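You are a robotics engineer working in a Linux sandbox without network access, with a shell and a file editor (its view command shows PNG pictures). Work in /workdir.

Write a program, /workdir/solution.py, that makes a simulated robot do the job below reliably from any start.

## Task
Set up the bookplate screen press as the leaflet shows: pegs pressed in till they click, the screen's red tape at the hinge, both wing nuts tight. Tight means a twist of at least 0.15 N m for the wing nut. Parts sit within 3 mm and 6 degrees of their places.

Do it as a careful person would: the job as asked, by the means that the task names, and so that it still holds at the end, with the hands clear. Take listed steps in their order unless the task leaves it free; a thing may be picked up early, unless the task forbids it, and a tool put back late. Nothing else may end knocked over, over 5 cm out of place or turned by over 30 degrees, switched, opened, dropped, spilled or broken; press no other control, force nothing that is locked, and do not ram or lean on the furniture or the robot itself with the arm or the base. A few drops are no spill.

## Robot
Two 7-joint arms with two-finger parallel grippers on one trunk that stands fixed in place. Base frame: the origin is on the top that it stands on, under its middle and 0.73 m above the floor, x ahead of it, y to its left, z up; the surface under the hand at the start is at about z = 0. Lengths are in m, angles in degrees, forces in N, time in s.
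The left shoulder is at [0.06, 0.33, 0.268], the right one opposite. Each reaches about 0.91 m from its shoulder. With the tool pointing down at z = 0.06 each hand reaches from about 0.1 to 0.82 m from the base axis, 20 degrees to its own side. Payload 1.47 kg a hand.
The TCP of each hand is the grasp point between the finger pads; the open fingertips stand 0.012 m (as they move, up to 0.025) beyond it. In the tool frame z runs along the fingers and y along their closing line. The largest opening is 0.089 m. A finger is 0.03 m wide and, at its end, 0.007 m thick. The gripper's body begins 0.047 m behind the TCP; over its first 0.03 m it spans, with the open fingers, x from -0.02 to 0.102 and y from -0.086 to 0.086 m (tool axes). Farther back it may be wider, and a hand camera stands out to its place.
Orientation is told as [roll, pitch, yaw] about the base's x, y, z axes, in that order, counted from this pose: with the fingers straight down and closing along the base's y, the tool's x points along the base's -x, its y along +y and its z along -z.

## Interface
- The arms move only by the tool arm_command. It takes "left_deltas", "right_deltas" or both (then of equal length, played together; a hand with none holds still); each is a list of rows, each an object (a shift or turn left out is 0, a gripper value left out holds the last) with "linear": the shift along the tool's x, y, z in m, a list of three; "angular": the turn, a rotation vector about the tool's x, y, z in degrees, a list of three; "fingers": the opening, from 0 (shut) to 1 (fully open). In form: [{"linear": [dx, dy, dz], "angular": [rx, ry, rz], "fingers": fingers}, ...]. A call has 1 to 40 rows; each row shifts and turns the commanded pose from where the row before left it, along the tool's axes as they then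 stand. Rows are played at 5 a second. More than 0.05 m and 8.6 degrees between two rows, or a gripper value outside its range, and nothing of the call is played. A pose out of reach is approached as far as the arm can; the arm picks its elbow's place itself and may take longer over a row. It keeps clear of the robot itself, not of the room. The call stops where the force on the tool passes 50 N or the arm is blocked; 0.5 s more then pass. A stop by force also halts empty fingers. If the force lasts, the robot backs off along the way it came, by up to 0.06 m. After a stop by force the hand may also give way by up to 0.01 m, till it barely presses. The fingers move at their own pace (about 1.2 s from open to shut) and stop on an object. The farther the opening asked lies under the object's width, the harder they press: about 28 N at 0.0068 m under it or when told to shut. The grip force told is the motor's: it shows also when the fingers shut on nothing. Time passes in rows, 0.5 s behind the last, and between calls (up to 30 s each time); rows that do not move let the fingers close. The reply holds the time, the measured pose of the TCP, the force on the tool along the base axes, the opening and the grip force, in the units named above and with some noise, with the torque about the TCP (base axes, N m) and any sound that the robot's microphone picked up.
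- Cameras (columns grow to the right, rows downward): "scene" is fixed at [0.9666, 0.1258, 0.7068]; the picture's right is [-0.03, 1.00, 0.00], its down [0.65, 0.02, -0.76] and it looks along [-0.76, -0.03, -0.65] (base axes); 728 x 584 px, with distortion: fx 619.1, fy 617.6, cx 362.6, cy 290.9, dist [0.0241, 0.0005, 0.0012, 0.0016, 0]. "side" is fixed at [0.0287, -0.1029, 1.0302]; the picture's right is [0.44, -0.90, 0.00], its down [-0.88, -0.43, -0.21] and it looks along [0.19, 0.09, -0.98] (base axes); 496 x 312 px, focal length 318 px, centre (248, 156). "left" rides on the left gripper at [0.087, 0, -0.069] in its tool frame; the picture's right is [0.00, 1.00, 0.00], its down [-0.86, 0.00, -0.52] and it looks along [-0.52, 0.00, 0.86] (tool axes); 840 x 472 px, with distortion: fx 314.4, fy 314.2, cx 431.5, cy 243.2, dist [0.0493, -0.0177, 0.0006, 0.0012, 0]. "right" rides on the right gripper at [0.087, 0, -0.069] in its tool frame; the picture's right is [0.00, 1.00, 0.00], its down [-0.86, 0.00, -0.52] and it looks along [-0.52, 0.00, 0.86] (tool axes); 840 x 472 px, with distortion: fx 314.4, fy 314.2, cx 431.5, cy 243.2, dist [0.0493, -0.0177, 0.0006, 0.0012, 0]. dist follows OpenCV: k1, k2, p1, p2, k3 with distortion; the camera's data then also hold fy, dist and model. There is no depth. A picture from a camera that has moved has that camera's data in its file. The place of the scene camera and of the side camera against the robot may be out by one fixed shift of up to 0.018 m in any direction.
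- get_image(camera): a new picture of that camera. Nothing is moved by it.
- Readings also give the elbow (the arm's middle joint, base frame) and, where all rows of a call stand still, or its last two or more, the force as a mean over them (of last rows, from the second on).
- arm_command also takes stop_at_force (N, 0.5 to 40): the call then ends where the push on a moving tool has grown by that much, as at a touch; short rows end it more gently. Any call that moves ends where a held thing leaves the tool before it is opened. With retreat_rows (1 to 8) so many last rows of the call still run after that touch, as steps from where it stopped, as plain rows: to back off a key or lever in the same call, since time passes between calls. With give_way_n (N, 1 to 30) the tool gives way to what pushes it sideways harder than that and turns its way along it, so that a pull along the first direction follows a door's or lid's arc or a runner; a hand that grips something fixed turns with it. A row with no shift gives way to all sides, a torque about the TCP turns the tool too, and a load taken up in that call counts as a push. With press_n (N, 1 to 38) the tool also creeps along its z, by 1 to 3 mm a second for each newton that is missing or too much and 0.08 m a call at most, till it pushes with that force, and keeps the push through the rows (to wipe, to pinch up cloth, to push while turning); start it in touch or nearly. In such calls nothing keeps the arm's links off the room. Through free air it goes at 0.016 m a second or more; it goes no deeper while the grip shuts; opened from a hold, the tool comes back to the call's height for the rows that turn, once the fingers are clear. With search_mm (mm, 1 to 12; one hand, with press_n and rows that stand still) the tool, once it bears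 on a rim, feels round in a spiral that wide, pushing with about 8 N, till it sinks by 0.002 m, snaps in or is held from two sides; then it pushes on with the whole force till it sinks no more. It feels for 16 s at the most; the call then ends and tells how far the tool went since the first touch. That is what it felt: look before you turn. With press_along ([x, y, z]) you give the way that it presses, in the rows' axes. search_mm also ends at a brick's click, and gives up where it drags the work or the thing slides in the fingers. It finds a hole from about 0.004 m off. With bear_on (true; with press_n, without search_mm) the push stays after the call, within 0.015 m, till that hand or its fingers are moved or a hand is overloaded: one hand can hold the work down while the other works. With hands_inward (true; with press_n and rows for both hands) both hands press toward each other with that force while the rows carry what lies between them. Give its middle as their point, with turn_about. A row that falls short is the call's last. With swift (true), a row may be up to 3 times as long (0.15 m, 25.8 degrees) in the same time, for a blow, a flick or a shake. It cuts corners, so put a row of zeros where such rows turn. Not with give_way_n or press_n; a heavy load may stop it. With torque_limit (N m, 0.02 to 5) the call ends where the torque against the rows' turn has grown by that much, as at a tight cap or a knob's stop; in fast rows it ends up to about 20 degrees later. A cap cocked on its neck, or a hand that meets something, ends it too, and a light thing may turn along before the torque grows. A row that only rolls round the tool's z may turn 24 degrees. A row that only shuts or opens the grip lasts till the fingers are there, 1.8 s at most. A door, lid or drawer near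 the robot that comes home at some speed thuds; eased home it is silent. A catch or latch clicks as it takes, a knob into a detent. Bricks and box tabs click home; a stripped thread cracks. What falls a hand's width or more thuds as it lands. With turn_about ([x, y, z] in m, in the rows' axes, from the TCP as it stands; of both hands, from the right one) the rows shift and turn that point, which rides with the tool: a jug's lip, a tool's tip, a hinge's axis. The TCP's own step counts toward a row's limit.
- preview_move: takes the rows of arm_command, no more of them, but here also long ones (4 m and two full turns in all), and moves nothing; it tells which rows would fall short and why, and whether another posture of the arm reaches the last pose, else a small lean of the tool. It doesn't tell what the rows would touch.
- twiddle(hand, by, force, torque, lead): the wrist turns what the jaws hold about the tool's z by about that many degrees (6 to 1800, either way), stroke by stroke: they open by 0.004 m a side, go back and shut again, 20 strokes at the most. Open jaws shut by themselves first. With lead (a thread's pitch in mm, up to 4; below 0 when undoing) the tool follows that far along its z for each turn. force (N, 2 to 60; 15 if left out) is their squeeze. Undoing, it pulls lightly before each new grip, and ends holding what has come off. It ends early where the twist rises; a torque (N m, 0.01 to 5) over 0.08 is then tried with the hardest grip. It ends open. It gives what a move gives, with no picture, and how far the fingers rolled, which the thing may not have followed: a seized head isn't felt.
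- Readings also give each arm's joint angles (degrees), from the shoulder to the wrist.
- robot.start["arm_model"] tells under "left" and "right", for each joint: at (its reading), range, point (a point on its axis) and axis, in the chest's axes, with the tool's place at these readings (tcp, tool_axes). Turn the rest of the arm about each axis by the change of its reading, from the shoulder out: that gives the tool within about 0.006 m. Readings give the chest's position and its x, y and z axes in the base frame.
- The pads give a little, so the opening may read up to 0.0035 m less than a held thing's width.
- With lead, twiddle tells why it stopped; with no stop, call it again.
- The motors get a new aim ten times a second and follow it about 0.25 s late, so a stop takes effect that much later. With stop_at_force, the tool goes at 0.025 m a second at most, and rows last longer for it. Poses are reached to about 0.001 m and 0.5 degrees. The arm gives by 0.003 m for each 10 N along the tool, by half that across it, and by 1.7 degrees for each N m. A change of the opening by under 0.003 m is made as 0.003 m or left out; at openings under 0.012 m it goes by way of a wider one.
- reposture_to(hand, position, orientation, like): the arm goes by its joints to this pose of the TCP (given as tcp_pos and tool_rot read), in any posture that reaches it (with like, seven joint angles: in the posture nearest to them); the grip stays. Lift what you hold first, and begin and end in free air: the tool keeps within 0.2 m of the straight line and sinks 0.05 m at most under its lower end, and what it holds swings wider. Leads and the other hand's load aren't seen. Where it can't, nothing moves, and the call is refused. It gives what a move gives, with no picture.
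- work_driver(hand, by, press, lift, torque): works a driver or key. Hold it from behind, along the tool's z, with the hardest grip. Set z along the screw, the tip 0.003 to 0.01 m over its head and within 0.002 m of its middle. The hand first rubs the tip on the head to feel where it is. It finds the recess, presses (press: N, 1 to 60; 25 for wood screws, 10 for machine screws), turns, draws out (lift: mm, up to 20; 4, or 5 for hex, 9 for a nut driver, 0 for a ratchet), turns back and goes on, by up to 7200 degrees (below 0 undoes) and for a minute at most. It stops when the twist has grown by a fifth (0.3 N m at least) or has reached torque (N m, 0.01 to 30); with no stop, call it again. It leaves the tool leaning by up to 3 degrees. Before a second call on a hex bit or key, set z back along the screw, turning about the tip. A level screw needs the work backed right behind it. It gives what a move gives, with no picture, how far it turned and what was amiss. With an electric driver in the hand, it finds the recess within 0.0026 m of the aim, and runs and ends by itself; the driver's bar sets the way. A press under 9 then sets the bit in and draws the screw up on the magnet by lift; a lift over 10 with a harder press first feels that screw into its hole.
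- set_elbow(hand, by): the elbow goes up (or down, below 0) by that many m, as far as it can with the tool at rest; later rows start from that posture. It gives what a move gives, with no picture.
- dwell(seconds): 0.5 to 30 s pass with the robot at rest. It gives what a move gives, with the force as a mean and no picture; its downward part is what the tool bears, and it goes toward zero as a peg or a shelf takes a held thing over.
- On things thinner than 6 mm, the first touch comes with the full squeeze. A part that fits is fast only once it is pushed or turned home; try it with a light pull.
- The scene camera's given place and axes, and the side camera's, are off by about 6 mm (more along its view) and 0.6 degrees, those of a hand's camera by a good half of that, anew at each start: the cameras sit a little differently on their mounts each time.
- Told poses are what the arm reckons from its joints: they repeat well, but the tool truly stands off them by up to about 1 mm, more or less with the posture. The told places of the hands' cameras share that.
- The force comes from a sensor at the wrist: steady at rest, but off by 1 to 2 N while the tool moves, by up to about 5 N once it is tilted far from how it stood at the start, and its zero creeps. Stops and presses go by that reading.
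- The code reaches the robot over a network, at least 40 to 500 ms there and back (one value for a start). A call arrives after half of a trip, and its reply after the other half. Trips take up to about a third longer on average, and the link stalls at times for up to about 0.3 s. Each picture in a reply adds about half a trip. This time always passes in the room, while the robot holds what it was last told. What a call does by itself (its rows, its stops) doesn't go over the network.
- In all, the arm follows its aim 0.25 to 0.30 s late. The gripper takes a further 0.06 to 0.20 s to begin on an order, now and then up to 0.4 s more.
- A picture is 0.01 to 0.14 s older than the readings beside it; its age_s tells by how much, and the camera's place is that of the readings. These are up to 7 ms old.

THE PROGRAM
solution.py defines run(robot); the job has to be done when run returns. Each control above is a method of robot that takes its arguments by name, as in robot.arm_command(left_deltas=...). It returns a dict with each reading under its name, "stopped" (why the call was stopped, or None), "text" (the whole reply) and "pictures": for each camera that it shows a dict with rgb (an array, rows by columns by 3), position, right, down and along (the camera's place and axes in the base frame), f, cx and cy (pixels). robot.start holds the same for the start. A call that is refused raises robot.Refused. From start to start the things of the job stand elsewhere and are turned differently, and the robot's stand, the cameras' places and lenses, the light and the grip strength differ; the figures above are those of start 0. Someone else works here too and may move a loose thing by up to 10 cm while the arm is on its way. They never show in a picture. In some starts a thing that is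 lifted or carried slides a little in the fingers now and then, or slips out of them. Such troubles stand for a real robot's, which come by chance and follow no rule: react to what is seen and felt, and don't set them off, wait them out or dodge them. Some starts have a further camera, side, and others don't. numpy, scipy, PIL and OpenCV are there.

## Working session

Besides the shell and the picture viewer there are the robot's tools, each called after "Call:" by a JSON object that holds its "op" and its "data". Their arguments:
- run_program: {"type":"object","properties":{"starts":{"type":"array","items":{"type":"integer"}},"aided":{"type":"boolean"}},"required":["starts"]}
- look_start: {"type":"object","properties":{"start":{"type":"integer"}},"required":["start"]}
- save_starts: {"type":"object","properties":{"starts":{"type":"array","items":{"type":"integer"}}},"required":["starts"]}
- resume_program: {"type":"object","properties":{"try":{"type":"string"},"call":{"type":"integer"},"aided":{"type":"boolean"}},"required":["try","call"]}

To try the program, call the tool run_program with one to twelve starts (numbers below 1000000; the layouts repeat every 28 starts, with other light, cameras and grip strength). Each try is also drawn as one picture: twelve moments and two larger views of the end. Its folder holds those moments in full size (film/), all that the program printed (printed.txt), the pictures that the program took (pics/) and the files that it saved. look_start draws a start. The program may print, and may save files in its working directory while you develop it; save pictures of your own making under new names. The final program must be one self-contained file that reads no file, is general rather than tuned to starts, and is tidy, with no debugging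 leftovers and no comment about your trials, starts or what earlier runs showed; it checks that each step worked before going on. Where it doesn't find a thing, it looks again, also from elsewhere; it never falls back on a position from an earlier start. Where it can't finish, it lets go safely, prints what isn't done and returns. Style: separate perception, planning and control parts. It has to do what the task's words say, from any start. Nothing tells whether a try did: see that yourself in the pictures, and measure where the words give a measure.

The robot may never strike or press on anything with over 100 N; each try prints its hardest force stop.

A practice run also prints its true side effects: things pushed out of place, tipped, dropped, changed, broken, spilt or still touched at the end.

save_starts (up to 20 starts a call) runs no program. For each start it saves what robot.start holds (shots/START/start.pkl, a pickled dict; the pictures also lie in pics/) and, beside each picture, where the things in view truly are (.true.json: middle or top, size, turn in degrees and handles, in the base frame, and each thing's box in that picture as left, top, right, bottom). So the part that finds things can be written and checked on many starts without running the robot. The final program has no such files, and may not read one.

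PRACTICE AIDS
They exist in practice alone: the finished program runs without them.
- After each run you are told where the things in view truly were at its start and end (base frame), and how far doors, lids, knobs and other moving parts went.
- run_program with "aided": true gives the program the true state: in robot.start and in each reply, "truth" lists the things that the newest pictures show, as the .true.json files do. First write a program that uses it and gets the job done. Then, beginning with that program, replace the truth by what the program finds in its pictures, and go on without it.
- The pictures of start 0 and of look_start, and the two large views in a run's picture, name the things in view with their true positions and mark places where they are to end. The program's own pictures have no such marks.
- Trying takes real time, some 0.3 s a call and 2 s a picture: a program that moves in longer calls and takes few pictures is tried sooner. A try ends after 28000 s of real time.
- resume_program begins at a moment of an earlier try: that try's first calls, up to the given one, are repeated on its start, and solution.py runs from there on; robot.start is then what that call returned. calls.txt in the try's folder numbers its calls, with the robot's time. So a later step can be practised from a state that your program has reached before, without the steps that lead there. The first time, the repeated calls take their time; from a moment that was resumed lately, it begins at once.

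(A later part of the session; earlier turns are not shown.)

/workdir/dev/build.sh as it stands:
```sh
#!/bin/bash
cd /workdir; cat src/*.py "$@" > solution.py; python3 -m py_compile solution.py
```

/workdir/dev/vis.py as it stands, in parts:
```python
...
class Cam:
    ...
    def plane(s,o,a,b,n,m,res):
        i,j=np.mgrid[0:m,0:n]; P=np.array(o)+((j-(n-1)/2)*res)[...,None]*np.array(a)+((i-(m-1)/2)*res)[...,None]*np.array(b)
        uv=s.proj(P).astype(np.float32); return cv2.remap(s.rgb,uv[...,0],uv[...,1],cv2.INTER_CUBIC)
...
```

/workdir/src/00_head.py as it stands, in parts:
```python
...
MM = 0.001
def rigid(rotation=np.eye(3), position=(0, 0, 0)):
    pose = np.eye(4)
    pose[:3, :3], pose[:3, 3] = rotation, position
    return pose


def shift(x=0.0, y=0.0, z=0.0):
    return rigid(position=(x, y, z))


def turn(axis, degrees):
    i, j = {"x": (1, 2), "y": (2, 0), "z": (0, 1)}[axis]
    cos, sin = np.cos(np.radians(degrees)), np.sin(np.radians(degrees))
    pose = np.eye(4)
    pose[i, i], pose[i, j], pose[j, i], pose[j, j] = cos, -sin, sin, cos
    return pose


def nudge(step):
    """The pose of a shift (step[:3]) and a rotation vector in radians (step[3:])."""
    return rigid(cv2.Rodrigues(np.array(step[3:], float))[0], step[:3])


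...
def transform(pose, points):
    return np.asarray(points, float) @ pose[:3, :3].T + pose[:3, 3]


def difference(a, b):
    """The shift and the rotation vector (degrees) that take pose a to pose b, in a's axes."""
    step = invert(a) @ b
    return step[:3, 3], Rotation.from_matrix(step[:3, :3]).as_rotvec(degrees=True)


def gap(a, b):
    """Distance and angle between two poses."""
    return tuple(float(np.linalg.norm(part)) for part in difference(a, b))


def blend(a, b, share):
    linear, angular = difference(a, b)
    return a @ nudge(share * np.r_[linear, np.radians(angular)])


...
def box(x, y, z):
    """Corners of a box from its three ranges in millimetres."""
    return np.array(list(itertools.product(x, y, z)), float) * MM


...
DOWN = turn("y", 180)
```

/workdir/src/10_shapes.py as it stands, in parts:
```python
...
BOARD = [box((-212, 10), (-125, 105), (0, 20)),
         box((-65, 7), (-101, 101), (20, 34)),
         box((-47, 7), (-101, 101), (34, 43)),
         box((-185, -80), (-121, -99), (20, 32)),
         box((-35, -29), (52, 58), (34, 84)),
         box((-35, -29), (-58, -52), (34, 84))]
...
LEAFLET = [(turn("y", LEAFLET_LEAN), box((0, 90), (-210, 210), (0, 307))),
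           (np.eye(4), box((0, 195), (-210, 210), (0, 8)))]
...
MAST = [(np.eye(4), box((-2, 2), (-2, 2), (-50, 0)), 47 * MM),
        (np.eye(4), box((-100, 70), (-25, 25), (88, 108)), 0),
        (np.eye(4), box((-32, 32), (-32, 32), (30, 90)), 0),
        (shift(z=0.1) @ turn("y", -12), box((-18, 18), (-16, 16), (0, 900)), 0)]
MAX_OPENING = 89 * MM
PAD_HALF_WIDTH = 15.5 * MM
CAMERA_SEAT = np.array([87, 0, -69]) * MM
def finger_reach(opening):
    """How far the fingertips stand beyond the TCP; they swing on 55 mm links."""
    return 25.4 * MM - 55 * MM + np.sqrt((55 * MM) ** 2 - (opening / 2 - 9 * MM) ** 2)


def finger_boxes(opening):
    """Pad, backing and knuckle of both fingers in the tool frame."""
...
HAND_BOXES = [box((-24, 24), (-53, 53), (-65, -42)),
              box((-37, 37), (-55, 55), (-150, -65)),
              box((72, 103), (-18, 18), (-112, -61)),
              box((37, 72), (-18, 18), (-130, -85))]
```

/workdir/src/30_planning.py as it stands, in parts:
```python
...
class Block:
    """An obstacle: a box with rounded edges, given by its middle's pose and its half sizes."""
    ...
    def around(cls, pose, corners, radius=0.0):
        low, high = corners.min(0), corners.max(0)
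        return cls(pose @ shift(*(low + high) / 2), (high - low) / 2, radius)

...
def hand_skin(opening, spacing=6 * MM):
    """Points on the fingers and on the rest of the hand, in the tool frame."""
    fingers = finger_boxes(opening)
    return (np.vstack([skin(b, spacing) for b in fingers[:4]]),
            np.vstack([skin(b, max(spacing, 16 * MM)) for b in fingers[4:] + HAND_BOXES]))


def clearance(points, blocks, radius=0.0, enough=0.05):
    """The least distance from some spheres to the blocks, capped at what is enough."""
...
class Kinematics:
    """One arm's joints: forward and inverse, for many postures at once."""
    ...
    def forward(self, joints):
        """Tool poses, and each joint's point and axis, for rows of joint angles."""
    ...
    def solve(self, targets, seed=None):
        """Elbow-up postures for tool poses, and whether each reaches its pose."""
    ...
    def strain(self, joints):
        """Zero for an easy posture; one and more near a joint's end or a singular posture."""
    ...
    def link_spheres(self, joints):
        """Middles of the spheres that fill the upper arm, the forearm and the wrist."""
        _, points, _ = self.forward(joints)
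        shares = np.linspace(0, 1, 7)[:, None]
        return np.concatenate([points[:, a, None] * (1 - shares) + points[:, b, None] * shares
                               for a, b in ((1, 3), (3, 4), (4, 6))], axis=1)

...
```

```bash
cd /workdir; cat >> src/30_planning.py <<'E'

class Router:
    """Finds clear ways for one arm among the blocks."""
    MARGIN = 15 * MM

    def __init__(self, kinematics, blocks, opening, load=None):
        self.kinematics, self.blocks = kinematics, blocks
        self.points = np.vstack(hand_skin(opening, 16 * MM) + (() if load is None else (load,)))

    def room(self, joints):
        """The clearance of hand, load and links in each posture."""
        tools = self.kinematics.forward(joints)[0]
        links = self.kinematics.link_spheres(joints)
        column = self.kinematics.column()
        return np.array([min(clearance(transform(tool, self.points), self.blocks + column),
                             clearance(spheres, self.blocks, Kinematics.LINK_RADIUS))
                         for tool, spheres in zip(tools, links)])

    def route(self, start, goal):
        """Postures from one posture to another, or None."""
        least = np.minimum(self.MARGIN, self.room([start, goal]) - 2 * MM)
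        for stops in self._detours(start, goal):
            path = np.vstack([np.linspace(a, b, int(np.abs(b - a).max() / 4) + 2)[1:]
                              for a, b in zip(stops, stops[1:])])
            places = self.kinematics.forward(np.vstack([start, path]))[0][:, :3, 3]
            ends = np.linalg.norm(places[1:, None] - places[[0, -1]], axis=2)
            needed = np.minimum(self.MARGIN, (least + 0.15 * ends).min(1))
            if (self.room(path) >= needed).all():
                return path
        return None

    def _detours(self, start, goal):
        yield [start, goal]
        ends = self.kinematics.forward([start, goal])[0]
        for height in (0.13, 0.2, 0.3, 0.38):
            raised = ends.copy()
            raised[:, 2, 3] = np.maximum(ends[:, 2, 3], height)
            tops, reached = self.kinematics.solve(raised, np.array([start, goal]))
            tops = np.where(reached[:, None], tops, [start, goal])
            yield [start, *tops, goal]
            tucked = tops.copy()
            tucked[:, 1:6] = (-25, 0, 150 - 120 * (height - 0.13), 0, 60)
            yield [start, tops[0], *tucked, tops[1], goal]
            for spin in (0, 1):
                middle = tucked.copy()
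                middle[:, 6] = tops[spin, 6]
                yield [start, tops[0], *middle, tops[1], goal]

E
cat > src/40_control.py <<'E'

# ======================================================================================
# Control
# ======================================================================================

class Hand:
    """One arm with its gripper and camera; it keeps track of the commanded pose."""
    ROW_SHIFT, ROW_TURN, CALL_ROWS = 45 * MM, 8.0, 40

    def __init__(self, robot, side):
        self.robot, self.side = robot, side
        self.kinematics = Kinematics(robot.start, side)
        self.reply = robot.start
        self.aim = self.pose
        self.mount = np.zeros(7)

    def _reading(self, name):
        return np.array(self.reply[f"{self.side}_{name}"], float)

    @property
    def pose(self):
        rotation = Rotation.from_euler("xyz", self._reading("tool_rot"), degrees=True).as_matrix()
        return rigid(rotation, self._reading("tcp_pos")) @ DOWN

    @property
    def joints(self):
        return self._reading("joint angles")

    @property
    def opening(self):
        return float(self._reading("grip_width"))

    @property
    def force(self):
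        return self._reading("force")

    @property
    def fell_short(self):
        return any("out of reach" in key for key in self.reply)

    def _rows(self, start, poses, step=ROW_SHIFT, twist=ROW_TURN):
        rows = []
        for goal in poses:
            distance, angle = gap(start, goal)
            count = max(1, int(np.ceil(max(distance / step, angle / twist) - 1e-6)))
            marks = [blend(start, goal, k / count) for k in range(count + 1)]
            for a, b in zip(marks, marks[1:]):
                linear, angular = difference(a, b)
                rows.append({"linear": linear.tolist(), "angular": angular.tolist()})
            start = goal
        return rows

    def send(self, rows, **options):
        self.reply = self.robot.arm_command(**{f"{self.side}_deltas": rows}, **options)

    def follow(self, poses, step=ROW_SHIFT, twist=ROW_TURN, opening=None, **options):
        """Moves through some poses; tells whether the last one was reached."""
        rows = self._rows(self.aim, poses, step, twist)
        if opening is not None:
            rows[0]["fingers"] = min(1.0, opening / MAX_OPENING)
        for first in range(0, len(rows), self.CALL_ROWS):
            self.send(rows[first:first + self.CALL_ROWS], **options)
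            if self.reply["stopped"] or self.fell_short:
                self.aim = self.pose
                return False
        self.aim = poses[-1]
        return True

    def can_follow(self, poses):
        rows = self._rows(self.aim, poses, 0.2, 45)[:self.CALL_ROWS]
        try:
            reply = self.robot.preview_move(**{f"{self.side}_deltas": rows})
        except self.robot.Refused:
            return False
        return not any("fall short" in key for key in reply)

    def grip(self, opening):
        self.send([{"fingers": float(np.clip(opening / MAX_OPENING, 0, 1))}])

    def rest(self, seconds=0.5):
        self.reply = self.robot.dwell(seconds=seconds)

    def sweep(self, path, goal, opening=None):
        """Follows a route of postures with the tool and ends at the goal pose."""
        poses, kept = self.kinematics.forward(path)[0], [self.aim]
        for pose, after in zip(poses, poses[1:]):
            distance, angle = gap(kept[-1], after)
            if distance > self.ROW_SHIFT or angle > self.ROW_TURN:
                kept.append(pose)
        return self.follow(kept[1:] + [goal], opening=opening)

    def reposture(self, goal, joints):
        angles = Rotation.from_matrix((goal @ DOWN)[:3, :3]).as_euler("xyz", degrees=True)
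        try:
            self.reply = self.robot.reposture_to(hand=self.side, position=goal[:3, 3].tolist(),
                                                 orientation=angles.tolist(), like=joints.tolist())
        except self.robot.Refused:
            return False
        self.aim = self.pose if self.reply["stopped"] else goal
        return not self.reply["stopped"]

E
cat > dev/rec.py <<'E'

# ---------------- dev only
import pickle, time
np.set_printoptions(precision=1,suppress=True,linewidth=200)
class Rec:
    def __init__(s,robot,quiet=False): s.r=robot; s.start=robot.start; s.Refused=robot.Refused; s.log=[]; s.last=robot.start; s.n=0; s.tag=''; s.quiet=quiet; s.calls=[]
    def __getattr__(s,name):
        def call(**k):
            s.n+=1; r=getattr(s.r,name)(**k)
            if name=='get_image':
                h=k['camera']; p=dict(r['pictures'][h]); p['png']=cv2.imencode('.png',p.pop('rgb'))[1]
                p.update(tag=s.tag,n=s.n,hand=h,read={a:v for a,v in s.last.items() if a not in('pictures','text','truth','arm_model')},truth=r.get('truth')); s.log.append(p)
            elif name!='preview_move':
                s.last=r
                h=k.get('hand') or ('left' if 'left_deltas' in k else 'right' if 'right_deltas' in k else None) or getattr(s,'h','left'); s.h=h
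                ex={a:(v[:110] if isinstance(v,str) else v) for a,v in r.items() if not (a.startswith('left_') or a.startswith('right_') or a in('text','truth','pictures','chest position','chest axes','t') or 'joints allow' in a) and v is not None}
                opt={a:v for a,v in k.items() if 'deltas' not in a and a not in('hand','position','orientation','like')}
                s.calls.append(f"{s.n} {r['t']} {name[:5]} {h[0]} {len(k.get(h+'_deltas',[]))} {opt} p{np.array(r[h+'_tcp_pos'])*1e3} r{r[h+'_tool_rot']} F{r[h+'_force']} M{r[h+'_moment']} w{r[h+'_grip_width']*1e3:.1f}/{r[h+'_finger_force']} q{np.round(r[h+'_joint angles']).astype(int)} {ex}")
            else: s.calls.append(f"{s.n} preview {r['text'][:150]}")
            return r
        return call
    def note(s,*a): s.calls.append('# '+' '.join(map(str,a)))
    def save(s): pickle.dump(s.log,open('log.pkl','wb')); open('trace.txt','w').write('\n'.join(s.calls)+'\n')
E
cat > dev/xp.py <<'E'
def tips(T,w): return T@shift(z=-finger_reach(w))
BASE=[Block.around(np.eye(4),box((-500,1000),(-1000,1000),(-100,0)))]+[Block.around(*m) for m in MAST]
def blocks0(board=shift(.457,.13),leaf=shift(.53,.13)): return BASE+[Block.around(board,b) for b in BOARD]+[Block.around(leaf@a,b) for a,b in LEAFLET]+[Block.around(shift(.384,-.07),box((-45,45),(-10,10),(0,52)))]
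def go(h,T,w=None):
    q,ok=h.kinematics.solve(T); assert ok[0],'ik'
    path=Router(h.kinematics,blocks0(),w or h.opening).route(h.joints,q[0]); assert path is not None,'route'
    ok=h.sweep(path,T,w); h.robot.note('go',ok,'plan',q[0].round(),'strain',h.kinematics.strain(q))
    if not ok or np.abs(h.joints-q[0]).max()>20: h.reposture(T,q[0])
def snap(h,tag,cam=None):
    h.robot.tag=tag; h.rest(); h.robot.get_image(camera=cam or h.side)
def run(robot):
    robot=Rec(robot)
    try: main(robot,Hand(robot,'left'),Hand(robot,'right'))
    finally: robot.save()
E
cat > /tmp/t.py <<'E'
def main(robot,L,R):
    go(L,shift(.3,.45,.15)@turn('z',200)@DOWN)
    # black peg lying: centre (136,-44,8), yaw 10, shank along -y of yaw?
    for name,c,sd,r,hl in (('y',(.172,-.217,.007),176,.007,.013),('b',(.136,-.044,.008),-80,.008,.014)):
        P=shift(*c)@turn('z',sd)@turn('y',-90)@shift(z=(hl-.010)/2-hl+hl/2*0+0.0)  # z toward head
        P=shift(*c)@turn('z',sd)@turn('y',-90)@shift(z=-(hl+.010)/2+.010)
        robot.note(P.round(3))
    for z in (.12,):
        A=shift(.25,0.0,z)@turn('z',300)@turn('y',-45)@DOWN
        go(R,A,.006)
        G=A@shift(x=-PAD_HALF_WIDTH,z=finger_reach(.006)-.006)@turn('y',90)@turn('z',180)
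        go(L,tips(G@shift(z=-.04),.014),.026)
        for g in (.02,.01,.005,.003,.001):
            robot.note(g,L.can_follow([tips(G@shift(z=-g),.014)]))
        snap(L,'h'); snap(R,'h')
        L.follow([tips(G@shift(z=-.003),.014)],step=.005,stop_at_force=5); snap(L,'h'); snap(R,'h')
        L.grip(.014); R.grip(.03)
        L.follow([tips(G@shift(z=-.04),.014)])
E
dev/build.sh dev/rec.py dev/xp.py /tmp/t.py
cat > dev/last.sh <<'E'
#!/bin/bash
ls -d /workdir/runs/*_start* | tail -${1:-1}
E
chmod +x dev/last.sh
```

```text
(no output)
```

Call:
{"op": "run_program", "data": {"starts": [0], "aided": true}}

```text
start 0: the program ran to its end; ended at 27 s after 21 calls; force stops 0; side effects: none; picture: runs/008_start0/film.png
truly, at the start (base frame, m): teal platen middle [0.218, 0.487, 0.006], turned -98.0 degrees; bookplate screen middle [0.411, 0.36, 0.01], turned -90.0 degrees; red clamp jaw middle [0.102, 0.18, 0.005], turned -146.0 degrees; white spacer middle [0.499, -0.184, 0.005], turned -28.0 degrees; red clamp jaw middle [0.19, 0.162, 0.005], turned -69.0 degrees; white spacer middle [0.194, 0.081, 0.005], turned 175.0 degrees; small squeegee middle [0.384, -0.07, 0.026], turned -94.0 degrees; yellow register peg middle [0.302, -0.049, 0.016], turned -95.0 degrees; yellow register peg middle [0.298, -0.093, 0.016], turned -95.0 degrees; yellow register peg middle [0.172, -0.217, 0.007], turned -94.0 degrees; black rest peg middle [0.254, -0.067, 0.016], turned -95.0 degrees; black rest peg middle [0.136, -0.044, 0.008], turned 10.0 degrees; wing nut middle [0.483, -0.033, 0.01], turned -74.0 degrees; wing nut middle [0.405, -0.156, 0.007], turned -163.0 degrees; hinge bar middle [0.427, 0.13, 0.034], turned to -0.0 degrees (shut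 0.0, open 70.0); leaflet middle [0.625, 0.13, 0.133], turned -92.0 degrees
truly, at the end (base frame, m): teal platen middle [0.218, 0.487, 0.006], turned -98.0 degrees; bookplate screen middle [0.411, 0.36, 0.01], turned -90.0 degrees; red clamp jaw middle [0.102, 0.18, 0.005], turned -146.0 degrees; white spacer middle [0.499, -0.184, 0.005], turned -28.0 degrees; red clamp jaw middle [0.19, 0.162, 0.005], turned -69.0 degrees; white spacer middle [0.194, 0.081, 0.005], turned 175.0 degrees; small squeegee middle [0.384, -0.07, 0.026], turned -94.0 degrees; yellow register peg middle [0.302, -0.049, 0.016], turned -95.0 degrees; yellow register peg middle [0.298, -0.093, 0.016], turned -95.0 degrees; yellow register peg middle [0.172, -0.217, 0.007], turned -94.0 degrees; black rest peg middle [0.254, -0.067, 0.016], turned -95.0 degrees; black rest peg middle [0.136, -0.044, 0.008], turned 10.0 degrees; wing nut middle [0.483, -0.033, 0.01], turned -74.0 degrees; wing nut middle [0.405, -0.156, 0.007], turned -163.0 degrees; peg rack middle [0.288, -0.116, 0.011], turned -95.0 degrees; screen press board middle [0.356, 0.12, 0.02], turned -90.0 degrees
truly, parts that move: hinge bar turns from 0 (shut) to 70 (open) degrees: -0 at the start, -0 to -0 on the way, -0 at the end
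```

```bash
cd /workdir; d=$(dev/last.sh); cat $d/printed.txt | tail; sed -e 's/ M\[[^]]*\]//' $d/trace.txt | cut -c1-300 | grep -v dwell
```

```text
1 8.0 arm_c l 37 {} p[300.  450.6 150.4] r[0.2, 0.1, -159.9] F[0.7, -0.4, 0.0] w88.9/0.1 q[-19 -36  -8 162  -6  54  -2] {}
# go True plan [-27. -36.   0. 162.   0.  54.  -7.] strain [0.]
# [[-0.  -0.1  1.   0.2]
 [ 0.  -1.  -0.1 -0.2]
 [ 1.   0.   0.   0. ]
 [ 0.   0.   0.   1. ]]
# [[ 0.   1.  -0.2  0.1]
 [-0.   0.2  1.  -0. ]
 [ 1.   0.   0.   0. ]
 [ 0.   0.   0.   1. ]]
2 11.6 arm_c r 15 {} p[250.    0.3 119.7] r[0.2, -45.1, -60.2] F[-0.1, -0.3, 0.2] w5.7/0.0 q[ 68  18  10 118 -31  83 -26] {}
# go True plan [ 77.  17.   0. 118. -29.  82. -29.] strain [0.]
3 16.5 arm_c l 21 {} p[285.  -60.7 163.9] r[-0.1, -45.2, 120.0] F[0.6, -0.1, 0.4] w25.8/0.0 q[ 41  43  29  74 -13 113  11] {}
# go True plan [ 60.  40.  -0.  74.   0. 111.   0.] strain [0.]
5 preview every row is in reach
# 0.02 True
6 preview every row is in reach
# 0.01 True
7 preview every row is in reach
# 0.005 True
8 preview every row is in reach
# 0.003 True
9 preview every row is in reach
# 0.001 True
14 21.5 arm_c l 8 {'stop_at_force': 5} p[272.2 -38.7 138.1] r[0.0, -45.2, 120.0] F[0.1, -0.1, 0.4] w25.8/0.1 q[ 38  39  30  85 -12 106  11] {}
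19 24.9 arm_c l 1 {} p[272.2 -38.7 138. ] r[0.0, -45.2, 120.0] F[0.2, 0.0, 0.4] w14.1/0.0 q[ 38  39  30  85 -12 106  11] {}
20 26.1 arm_c r 1 {} p[250.2   0.1 119.8] r[0.1, -45.0, -60.1] F[0.0, -0.3, 0.2] w29.6/0.1 q[ 68  18  10 118 -31  83 -27] {}
21 26.9 arm_c l 1 {} p[285.2 -61.  163.7] r[0.0, -45.2, 120.0] F[0.0, -0.3, 0.3] w14.1/0.0 q[ 41  43  29  74 -12 113  11] {}
```

```bash
cd /workdir; cat > src/20_perception.py <<'E'

# ======================================================================================
# Perception
# ======================================================================================

class View:
    """A picture of a hand camera with the geometry to measure in it.

    The mount holds the camera's true offset from its told place: shift, rotation vector and
    relative error of the focal length.
    """

    def __init__(self, picture, tool, opening, mount):
        self.rgb = picture["rgb"].astype(np.float32)
        axes = np.array([picture["right"], picture["down"], picture["along"]]).T
        self.told = rigid(Rotation.from_matrix(axes).as_matrix(), picture["position"])
        self.told_focus = np.array([picture["f"], picture.get("fy", picture["f"])])
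        self.middle = np.array([picture["cx"], picture["cy"]])
        self.lens = np.array(picture.get("dist", np.zeros(5)), float)
        self.tool, self.opening = tool, opening
        self.remount(mount)
        self.fingers = self.cover([transform(tool, b) for b in finger_boxes(opening)], grow=12)

    def remount(self, mount):
        self.pose = self.told @ nudge(mount[:6])
        self.focus = self.told_focus * (1 + mount[6])

    @property
    def eye(self):
        return self.pose[:3, 3]

    def project(self, points):
        local = (np.asarray(points) - self.eye) @ self.pose[:3, :3]
        flat = np.clip(local[..., :2] / np.maximum(local[..., 2:], MM), -30, 30)
        x, y = flat[..., 0], flat[..., 1]
        k1, k2, p1, p2, k3 = self.lens
        square = np.minimum(x * x + y * y, 3.0)
        radial = 1 + square * (k1 + square * (k2 + square * k3))
        bent = np.stack([x * radial + 2 * p1 * x * y + p2 * (square + 2 * x * x),
                         y * radial + 2 * p2 * x * y + p1 * (square + 2 * y * y)], -1)
        return bent * self.focus + self.middle

    def rays(self, pixels):
        bent = (np.reshape(pixels, (-1, 1, 2)) - self.middle) / self.focus
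        flat = cv2.undistortPoints(bent, np.eye(3), self.lens).reshape(-1, 2)
        return np.c_[flat, np.ones(len(flat))] @ self.pose[:3, :3].T

    def ground(self, pixels, height):
        """Where the lines of sight of some pixels meet a level plane."""
        rays = self.rays(pixels)
        return self.eye + rays * ((height - self.eye[2]) / rays[:, 2:])

    def sample(self, image, pixels, outside=0.0):
        pixels = pixels.astype(np.float32)
        return cv2.remap(image, pixels[..., 0], pixels[..., 1], cv2.INTER_LINEAR,
                         borderValue=(outside,) * 3)

    def cover(self, solids, grow=0):
        """The mask of the pixels that some convex solids cover."""
        mask = np.zeros(self.rgb.shape[:2], np.uint8)
        for corners in solids:
            if ((corners - self.eye) @ self.pose[:3, 2]).max() > 0.02:
                hull = cv2.convexHull(np.int32(self.project(corners) * 8))
                cv2.fillConvexPoly(mask, hull, 1, shift=3)
        return cv2.dilate(mask, disc(grow)) if grow else mask


def disc(radius):
    return cv2.getStructuringElement(cv2.MORPH_ELLIPSE, (2 * radius + 1,) * 2)

E
cat >> src/30_planning.py <<'E'

def sight_pose(target, distance, yaw, lean):
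    """The tool pose that shows a point in the free part of the picture.

    The line of sight has the given compass direction and leans that far from the vertical.
    """
    return (shift(*target) @ turn("z", yaw) @ turn("y", -lean) @ shift(z=distance)
            @ turn("y", 20) @ DOWN @ shift(*-CAMERA_SEAT))

E
cat > /tmp/t.py <<'E'
def go2(h,o,T,blocks,w=None):
    q,ok=h.kinematics.solve(T)
    other=[Block(shift(*p),np.zeros(3),.06) for p in o.kinematics.link_spheres(o.joints)[0]]+o.kinematics.column()+[Block.around(o.pose,b) for b in HAND_BOXES+finger_boxes(o.opening)]
    path=Router(h.kinematics,blocks+other,w or h.opening).route(h.joints,q[0])
    if path is None or not ok[0]: h.robot.note('NOROUTE',T[:3,3]*1e3); print('NOROUTE',T[:3,3]*1e3); return False
    ok=h.sweep(path,T,w); h.robot.note('go',ok,'plan',q[0].round(),'strain',h.kinematics.strain(q))
    if not ok: print('short',T[:3,3]*1e3,h.reposture(T,q[0]))
    return True
def best(h,Ts,blocks,extra=0):
    Ts=np.array(Ts); q,ok=h.kinematics.solve(Ts); s=h.kinematics.strain(q)+10*~ok+extra+np.abs(q-h.joints).max(1)/1000
    r=Router(h.kinematics,blocks,.089)
    for i in np.argsort(s):
        if s[i]>1.2: return None
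        if r.room([q[i]])[0]>.02: return Ts[i]
def main(robot,L,R):
    truth={}
    def seen(tag,h):
        robot.tag=tag; h.rest(); r=robot.get_image(camera=h.side)
        for t in r['truth']:
            k=[k for k in truth if k[0]==t['name'] and np.hypot(k[1]-t['centre'][0],k[2]-t['centre'][1])<.005]
            if not k: truth[(t['name'],*t['centre'])]=t
    far=BASE+[Block.around(shift(.46)@turn('y',30),box((0,90),(-500,500),(0,307))),Block.around(np.eye(4),box((100,700),(-700,700),(0,90)))]
    park={h:shift(.22,s*.58,.24)@turn('z',s*100)@DOWN for h,s in((L,1),(R,-1))}
    for h,o,s in((L,R,1),(R,L,-1)): go2(h,o,sight_pose((.32,s*.55,0),.35,s*90,0),far); seen('survey',h)
    for h,o,s in((L,R,1),(R,L,-1)):
        for y in(.33,.11): go2(h,o,sight_pose((.32,s*y,0),.35,s*90,0),far); seen('survey',h)
        go2(h,o,park[h],far)
    hb=[t for t in truth.values() if t['name']=='hinge bar'][0]; board=shift(*hb['pivot'][:2])
    blocks=BASE+[Block.around(board,b) for b in BOARD]+[Block.around(board@shift(.055)@turn('y',30),box((0,90),(-290,290),(0,307)))]
    things=[t for t in truth.values() if any(n in t['name'] for n in('peg','nut','jaw','spacer','platen','bookplate','squeegee')) and 'rack' not in t['name'] and 'jaw rest' not in t['name']]
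    blocks+=[Block.around(shift(*t['centre'][:2]),box((-25,25),(-25,25),(0,52))) for t in things]
    c=transform(board,(-.135,0,.02)); rng=np.random.default_rng(1)
    for h,o,s in((L,R,1),(R,L,-1)):
        az=np.degrees(np.arctan2(*(c-h.kinematics.base)[1::-1]))
        for sp,lean in((50,0),(120,35),(180,0),(240,35),(310,10)):
            T=best(h,[sight_pose(c,.23,az+s*sp+d,lean+e) for d in(0,-20,20) for e in(0,-15,15)],blocks,np.array([abs(d)+abs(e) for d in(0,-20,20) for e in(0,-15,15)])/200)
            if T is not None and go2(h,o,T,blocks): seen('cal',h)
            else: print('no cal',h.side,sp)
        for t in sorted([t for t in things if t['centre'][1]*s>0],key=lambda t:t['centre'][0]):
            y0=rng.uniform(0,360); d=.26 if 'book' in t['name'] else .19 if 'platen' in t['name'] or 'squee' in t['name'] else .17
            for k in range(2):
                cand=[(y,l) for y in range(0,360,15) for l in(15,30,45)]
                T=best(h,[sight_pose(t['centre'],d,y0+y,l) for y,l in cand],blocks,np.array([abs((y+180)%360-180)/400+abs(l-30)/200 for y,l in cand]))
                if T is not None and go2(h,o,T,blocks): seen(('part',t['name'],t['centre']),h)
                else: print('no view',t['name'],t['centre'])
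                y0+=70
        go2(h,o,park[h],blocks)
E
dev/build.sh dev/rec.py dev/xp.py /tmp/t.py; cp /tmp/t.py dev/collect.py
```

```text
(no output)
```

Call:
{"op": "run_program", "data": {"starts": [31,32,33], "aided": true}}

```text
start 31: the program ran to its end; ended at 254 s after 134 calls; force stops 14, the hardest at 104 N; side effects: none; picture: runs/009_start31/film.png
truly, at the start (base frame, m): teal platen middle [0.223, 0.561, 0.006], turned -179.0 degrees; bookplate screen middle [0.376, 0.47, 0.01], turned -81.0 degrees; red clamp jaw middle [0.1, 0.154, 0.005], turned 88.0 degrees; white spacer middle [0.429, -0.045, 0.005], turned -2.0 degrees; red clamp jaw middle [0.202, 0.34, 0.02], turned 67.0 degrees; white spacer middle [0.336, -0.186, 0.005], turned -144.0 degrees; small squeegee middle [0.165, -0.145, 0.026], turned -16.0 degrees; yellow register peg middle [0.279, 0.0, 0.016], turned -93.0 degrees; yellow register peg middle [0.277, -0.044, 0.016], turned -93.0 degrees; yellow register peg middle [0.274, -0.087, 0.016], turned -93.0 degrees; black rest peg middle [0.06, 0.068, 0.008], turned 33.0 degrees; black rest peg middle [0.177, -0.037, 0.008], turned -75.0 degrees; wing nut middle [0.385, 0.008, 0.007], turned -13.0 degrees; wing nut middle [0.417, -0.116, 0.007], turned 112.0 degrees; hinge bar middle [0.377, 0.18, 0.034], turned to -0.0 degrees (shut 0.0, open 70.0); peg rack middle [0.267, -0.067, 0.011], turned -93.0 degrees
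truly, at the end (base frame, m): teal platen middle [0.223, 0.561, 0.006], turned -179.0 degrees; bookplate screen middle [0.376, 0.47, 0.01], turned -81.0 degrees; red clamp jaw middle [0.1, 0.154, 0.005], turned 88.0 degrees; white spacer middle [0.429, -0.045, 0.005], turned -2.0 degrees; red clamp jaw middle [0.202, 0.34, 0.02], turned 67.0 degrees; white spacer middle [0.336, -0.186, 0.005], turned -144.0 degrees; small squeegee middle [0.165, -0.145, 0.026], turned -16.0 degrees; yellow register peg middle [0.279, 0.0, 0.016], turned -93.0 degrees; yellow register peg middle [0.277, -0.044, 0.016], turned -93.0 degrees; yellow register peg middle [0.274, -0.087, 0.016], turned -93.0 degrees; black rest peg middle [0.06, 0.068, 0.008], turned 33.0 degrees; black rest peg middle [0.177, -0.037, 0.008], turned -75.0 degrees; wing nut middle [0.385, 0.008, 0.007], turned -13.0 degrees; wing nut middle [0.417, -0.116, 0.007], turned 112.0 degrees; jaw rest middle [0.227, 0.384, 0.013], turned -98.0 degrees; peg rack middle [0.267, -0.067, 0.011], turned -93.0 degrees
truly, parts that move: hinge bar turns from 0 (shut) to 70 (open) degrees: -0 at the start, -0 to -0 on the way, -0 at the end
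short [ 320.  -608.2  255.4] False
short [ 320.  -388.2  255.4] False
no view black rest peg [0.06, 0.068, 0.008]
no view black rest peg [0.06, 0.068, 0.008]
short [327.5 197.4 155.4] False
short [253.8 203.9 164.3] False
short [263.9 160.5 165.8] False
short [301.8 183.9 164.3] False
short [256.5 210.  163.4] False
short [ 152.6 -121.7  134.6] False
short [ 220. -580.  240.] False

start 32: the program ran to its end; ended at 264 s after 133 calls; force stops 0; side effects: none; picture: runs/009_start32/film.png
truly, at the start (base frame, m): teal platen middle [0.175, 0.209, 0.006], turned 88.0 degrees; bookplate screen middle [0.402, 0.042, 0.01], turned 173.0 degrees; red clamp jaw middle [0.282, 0.245, 0.005], turned -153.0 degrees; white spacer middle [0.399, -0.506, 0.005], turned 164.0 degrees; red clamp jaw middle [0.128, -0.188, 0.005], turned 101.0 degrees; white spacer middle [0.192, -0.403, 0.005], turned -11.0 degrees; small squeegee middle [0.19, -0.493, 0.008], turned 142.0 degrees; yellow register peg middle [0.308, -0.342, 0.016], turned -88.0 degrees; yellow register peg middle [0.31, -0.386, 0.016], turned -88.0 degrees; yellow register peg middle [0.432, -0.463, 0.007], turned 163.0 degrees; black rest peg middle [0.263, -0.366, 0.016], turned -88.0 degrees; black rest peg middle [0.265, -0.41, 0.016], turned -88.0 degrees; wing nut middle [0.466, -0.416, 0.007], turned -146.0 degrees; wing nut middle [0.631, -0.382, 0.007], turned -13.0 degrees; hinge bar middle [0.427, -0.17, 0.034], turned to -0.0 degrees (shut 0.0, open 70.0); leaflet middle [0.621, -0.122, 0.133], turned -89.0 degrees
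truly, at the end (base frame, m): teal platen middle [0.175, 0.209, 0.006], turned 88.0 degrees; bookplate screen middle [0.402, 0.042, 0.01], turned 173.0 degrees; red clamp jaw middle [0.282, 0.245, 0.005], turned -153.0 degrees; white spacer middle [0.399, -0.506, 0.005], turned 164.0 degrees; red clamp jaw middle [0.128, -0.188, 0.005], turned 101.0 degrees; white spacer middle [0.192, -0.403, 0.005], turned -11.0 degrees; small squeegee middle [0.19, -0.493, 0.008], turned 142.0 degrees; yellow register peg middle [0.308, -0.342, 0.016], turned -88.0 degrees; yellow register peg middle [0.31, -0.386, 0.016], turned -88.0 degrees; yellow register peg middle [0.432, -0.463, 0.007], turned 163.0 degrees; black rest peg middle [0.263, -0.366, 0.016], turned -88.0 degrees; black rest peg middle [0.265, -0.41, 0.016], turned -88.0 degrees; wing nut middle [0.466, -0.416, 0.007], turned -146.0 degrees; wing nut middle [0.631, -0.382, 0.007], turned -13.0 degrees; peg rack middle [0.303, -0.41, 0.011], turned -88.0 degrees
truly, parts that move: hinge bar turns from 0 (shut) to 70 (open) degrees: -0 at the start, -0 to -0 on the way, -0 at the end
no view wing nut [0.631, -0.382, 0.007]
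no view wing nut [0.631, -0.382, 0.007]

start 33: the program ran to its end; ended at 288 s after 137 calls; force stops 0; side effects: none; picture: runs/009_start33/film.png
truly, at the start (base frame, m): teal platen middle [0.196, 0.444, 0.006], turned 127.0 degrees; bookplate screen middle [0.4, 0.254, 0.01], turned -99.0 degrees; red clamp jaw middle [0.224, 0.228, 0.02], turned -134.0 degrees; white spacer middle [0.504, 0.055, 0.005], turned 8.0 degrees; red clamp jaw middle [0.191, -0.021, 0.005], turned -39.0 degrees; white spacer middle [0.501, 0.017, 0.005], turned 141.0 degrees; small squeegee middle [0.124, -0.201, 0.026], turned -52.0 degrees; yellow register peg middle [0.35, -0.179, 0.016], turned -92.0 degrees; yellow register peg middle [0.349, -0.223, 0.016], turned -92.0 degrees; yellow register peg middle [0.347, -0.267, 0.016], turned -92.0 degrees; black rest peg middle [0.225, -0.182, 0.008], turned 23.0 degrees; black rest peg middle [0.302, -0.243, 0.016], turned -92.0 degrees; wing nut middle [0.446, -0.153, 0.007], turned -114.0 degrees; wing nut middle [0.495, -0.248, 0.007], turned -90.0 degrees; peg rack middle [0.34, -0.246, 0.011], turned -92.0 degrees; hinge bar middle [0.427, 0.03, 0.034], turned to -0.0 degrees (shut 0.0, open 70.0)
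truly, at the end (base frame, m): teal platen middle [0.196, 0.444, 0.006], turned 127.0 degrees; bookplate screen middle [0.4, 0.254, 0.01], turned -99.0 degrees; red clamp jaw middle [0.224, 0.228, 0.02], turned -134.0 degrees; white spacer middle [0.504, 0.055, 0.005], turned 8.0 degrees; red clamp jaw middle [0.191, -0.021, 0.005], turned -39.0 degrees; white spacer middle [0.501, 0.017, 0.005], turned 141.0 degrees; small squeegee middle [0.124, -0.201, 0.026], turned -52.0 degrees; yellow register peg middle [0.35, -0.179, 0.016], turned -92.0 degrees; yellow register peg middle [0.349, -0.223, 0.016], turned -92.0 degrees; yellow register peg middle [0.347, -0.267, 0.016], turned -92.0 degrees; black rest peg middle [0.225, -0.182, 0.008], turned 23.0 degrees; black rest peg middle [0.302, -0.243, 0.016], turned -92.0 degrees; wing nut middle [0.446, -0.153, 0.007], turned -114.0 degrees; wing nut middle [0.495, -0.248, 0.007], turned -90.0 degrees; peg rack middle [0.34, -0.246, 0.011], turned -92.0 degrees; jaw rest middle [0.225, 0.22, 0.013], turned -95.0 degrees
truly, parts that move: hinge bar turns from 0 (shut) to 70 (open) degrees: -0 at the start, -0 to -0 on the way, -0 at the end
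```

```bash
cd /workdir; for d in $(dev/last.sh 3); do echo $d; cat $d/printed.txt | tail; grep -c . $d/trace.txt; grep "reach\|stopped" $d/trace.txt | cut -c1-330; done; du -sh runs/*; df -h . | tail -1
```

```text
/workdir/runs/009_start31
short [ 320.  -388.2  255.4] False
no view black rest peg [0.06, 0.068, 0.008]
no view black rest peg [0.06, 0.068, 0.008]
short [327.5 197.4 155.4] False
short [253.8 203.9 164.3] False
short [263.9 160.5 165.8] False
short [301.8 183.9 164.3] False
short [256.5 210.  163.4] False
short [ 152.6 -121.7  134.6] False
short [ 220. -580.  240.] False
138
4 8.7 arm_c r 22 {} p[ 478.3 -339.1  266. ] r[0.4, 8.0, -35.8] F[0.2, 0.1, 0.3] M[-0.03, 0.02, 0.01] w88.7/0.0 q[  16   -6  -19  116    3   76 -148] {'stopped': 'stopped in row 11 (right hand): the arm was blocked; the commanded pose is now the measured one', 'the right forearm leant on something, up to 31 N': '', 'stops so far'
5 10.1 repos r 0 {} p[ 476.3 -338.8  265.8] r[0.1, 8.5, -36.4] F[0.0, -0.1, 0.1] M[0.01, 0.0, 0.0] w88.7/0.1 q[  16   -6  -19  116    3   77 -147] {'stopped': 'stopped (right hand): the arm was blocked (forearm on something outside); the commanded pose is now the measur', 'the right forearm leant on something, up to 50 N': '', '
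15 25.4 arm_c r 12 {} p[ 472.6 -337.4  265.1] r[0.4, 8.9, -36.8] F[0.7, 0.1, 0.1] M[-0.04, 0.1, 0.01] w88.7/0.0 q[  16   -7  -19  117    3   77 -147] {'stopped': 'stopped in row 2 (right hand): the arm was blocked; the commanded pose is now the measured one', 'the right forearm leant on something, up to 23 N': '', 'hardest press
16 26.7 repos r 0 {} p[ 466.6 -336.2  265. ] r[0.5, 9.3, -38.0] F[0.5, 0.3, 0.0] M[-0.05, 0.08, 0.02] w88.7/0.1 q[  16   -8  -19  118    3   77 -145] {'stopped': 'stopped (right hand): the arm was blocked (forearm on something outside); the commanded pose is now the measur', 'the right forearm leant on something, up to 24 N': ''
70 138.3 arm_c r 34 {} p[ 350.3 -533.8  281.5] r[-3.7, -1.8, -79.4] F[-0.7, 0.7, 0.0] M[-0.09, -0.1, 0.01] w88.7/0.0 q[  -2  -26  -26  130  -15   76 -122] {'stopped': 'stopped in row 6 (right hand): the force on the tool passed its limit at 61 N (the readings are from after the', 'hardest press of base, trunk or arm so far': '48
71 139.8 repos r 0 {} p[ 353.1 -534.5  285.5] r[-2.0, -1.4, -79.1] F[-0.6, 0.5, 0.0] M[-0.06, -0.09, 0.01] w85.1/1.5 q[  -1  -26  -26  130  -14   75 -122] {'stopped': 'stopped (right hand): the force on the tool passed its limit at 66 N (the readings are from after the stop); t', 'hardest press of base, trunk or arm so far': '48
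74 143.1 arm_c r 30 {} p[ 355.6 -529.9  287.4] r[0.0, -1.4, -81.6] F[-3.5, 0.2, 1.8] M[-0.01, -0.38, 0.02] w82.8/0.6 q[  -2  -28  -26  131  -14   74 -120] {'stopped': 'stopped in row 3 (right hand): the force on the tool passed its limit at 85 N (the readings are from after the', 'hardest press of base, trunk or arm so far': '48
75 144.5 repos r 0 {} p[ 358.4 -527.7  289.6] r[1.6, -1.6, -84.1] F[-11.5, -0.4, 5.7] M[0.04, -1.36, -0.03] w78.5/0.0 q[  -2  -29  -26  131  -13   73 -117] {'stopped': 'stopped (right hand): the force on the tool passed its limit at 84 N (the readings are from after the stop); t', 'hardest press of base, trunk or arm so far': '4
78 147.9 arm_c r 30 {} p[ 363.3 -522.   289.6] r[4.6, -1.9, -87.8] F[-8.0, -0.2, 3.0] M[0.02, -0.75, -0.03] w73.5/0.0 q[  -2  -31  -25  134  -13   70 -113] {'stopped': 'stopped in row 3 (right hand): the force on the tool passed its limit at 71 N (the readings are from after the', 'hardest press of base, trunk or arm so far': '4
79 149.4 repos r 0 {} p[ 366.8 -515.9  288.4] r[5.9, -1.7, -91.0] F[-1.3, 0.9, 0.0] M[-0.13, -0.16, -0.01] w66.9/0.6 q[  -2  -32  -25  135  -13   69 -109] {'stopped': 'stopped (right hand): the force on the tool passed its limit at 66 N (the readings are from after the stop); t', 'hardest press of base, trunk or arm so far': '48
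82 152.7 arm_c r 26 {} p[ 368.9 -509.4  290.2] r[6.9, -1.0, -95.5] F[-0.7, 0.7, 0.1] M[-0.09, -0.1, -0.01] w63.3/0.0 q[  -2  -32  -23  136  -12   68 -104] {'stopped': 'stopped in row 3 (right hand): the force on the tool passed its limit at 66 N (the readings are from after the', 'hardest press of base, trunk or arm so far': '48
83 154.2 repos r 0 {} p[ 378.4 -491.4  287.1] r[10.9, 2.7, -105.7] F[-30.4, -6.9, -2.6] M[0.34, -2.14, -0.78] w53.2/0.1 q[ -1 -35 -24 139 -11  64 -92] {'stopped': 'stopped (right hand): the force on the tool passed its limit at 104 N (the readings are from after the stop); ', 'hardest press of base, trunk or arm so far': '48 N',
86 157.6 arm_c r 24 {} p[ 373.9 -497.6  292.6] r[7.8, -0.3, -105.5] F[-1.0, -0.2, -0.1] M[0.01, -0.15, 0.01] w54.0/0.2 q[ -1 -33 -22 136 -13  68 -92] {'stopped': 'stopped in row 2 (right hand): the force on the tool passed its limit at 60 N (the readings are from after the', 'hardest press of base, trunk or arm so far': '48 N', 
87 159.3 repos r 0 {} p[ 380.  -487.1  292.6] r[9.3, 2.0, -115.8] F[-0.8, -0.4, 0.0] M[0.03, -0.11, 0.02] w46.7/0.8 q[  1 -35 -23 138 -13  66 -79] {'stopped': 'stopped (right hand): the force on the tool passed its limit at 65 N (the readings are from after the stop); t', 'hardest press of base, trunk or arm so far': '48 N', 'st
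90 162.7 arm_c r 18 {} p[ 381.2 -468.4  288.4] r[9.0, 1.8, -114.6] F[-2.9, 0.9, 0.9] M[-0.1, -0.28, -0.01] w44.5/0.1 q[  2 -36 -21 139 -13  66 -78] {'stopped': 'stopped in row 3 (right hand): the force on the tool passed its limit at 50 N (the readings are from after the', 'hardest press of base, trunk or arm so far': '48 N', 's
91 164.1 repos r 0 {} p[ 381.4 -449.5  285.6] r[9.4, 2.1, -114.5] F[-10.1, 0.3, 6.0] M[-0.17, -1.05, -0.27] w44.8/0.1 q[  4 -37 -20 141 -13  66 -74] {'stopped': 'stopped (right hand): the force on the tool passed its limit at 50 N (the readings are from after the stop); t', 'hardest press of base, trunk or arm so far': '48 N', '
133 252.4 arm_c r 19 {} p[ 419.2 -396.1  178.1] r[2.9, -4.6, -128.2] F[-1.0, 1.1, 0.3] M[-0.14, -0.19, 0.02] w44.8/0.1 q[  7 -17 -14 143 -12  54 -51] {'stopped': 'stopped in row 13 (right hand): the force on the tool passed its limit at 58 N (the readings are from after th', 'hardest press of base, trunk or arm so far': '48 N', 
134 254.0 repos r 0 {} p[ 408.6 -408.6  181.8] r[0.9, -7.4, -116.6] F[-0.4, 0.7, -0.2] M[-0.1, -0.08, 0.01] w41.6/0.0 q[  1 -18  -9 142 -12  57 -64] {'stopped': 'stopped (right hand): the force on the tool passed its limit at 71 N (the readings are from after the stop); t', 'hardest press of base, trunk or arm so far': '48 N', '
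/workdir/runs/009_start32
no view wing nut [0.631, -0.382, 0.007]
no view wing nut [0.631, -0.382, 0.007]
137
/workdir/runs/009_start33
141
2.1M	runs/002_start1
12M	runs/004_start0
70M	runs/005_start0
18M	runs/006_start0
12M	runs/007_start0
11M	runs/008_start0
53M	runs/009_start31
48M	runs/009_start32
61M	runs/009_start33
/dev/vda        252G  1.8G   80G   3% /
```

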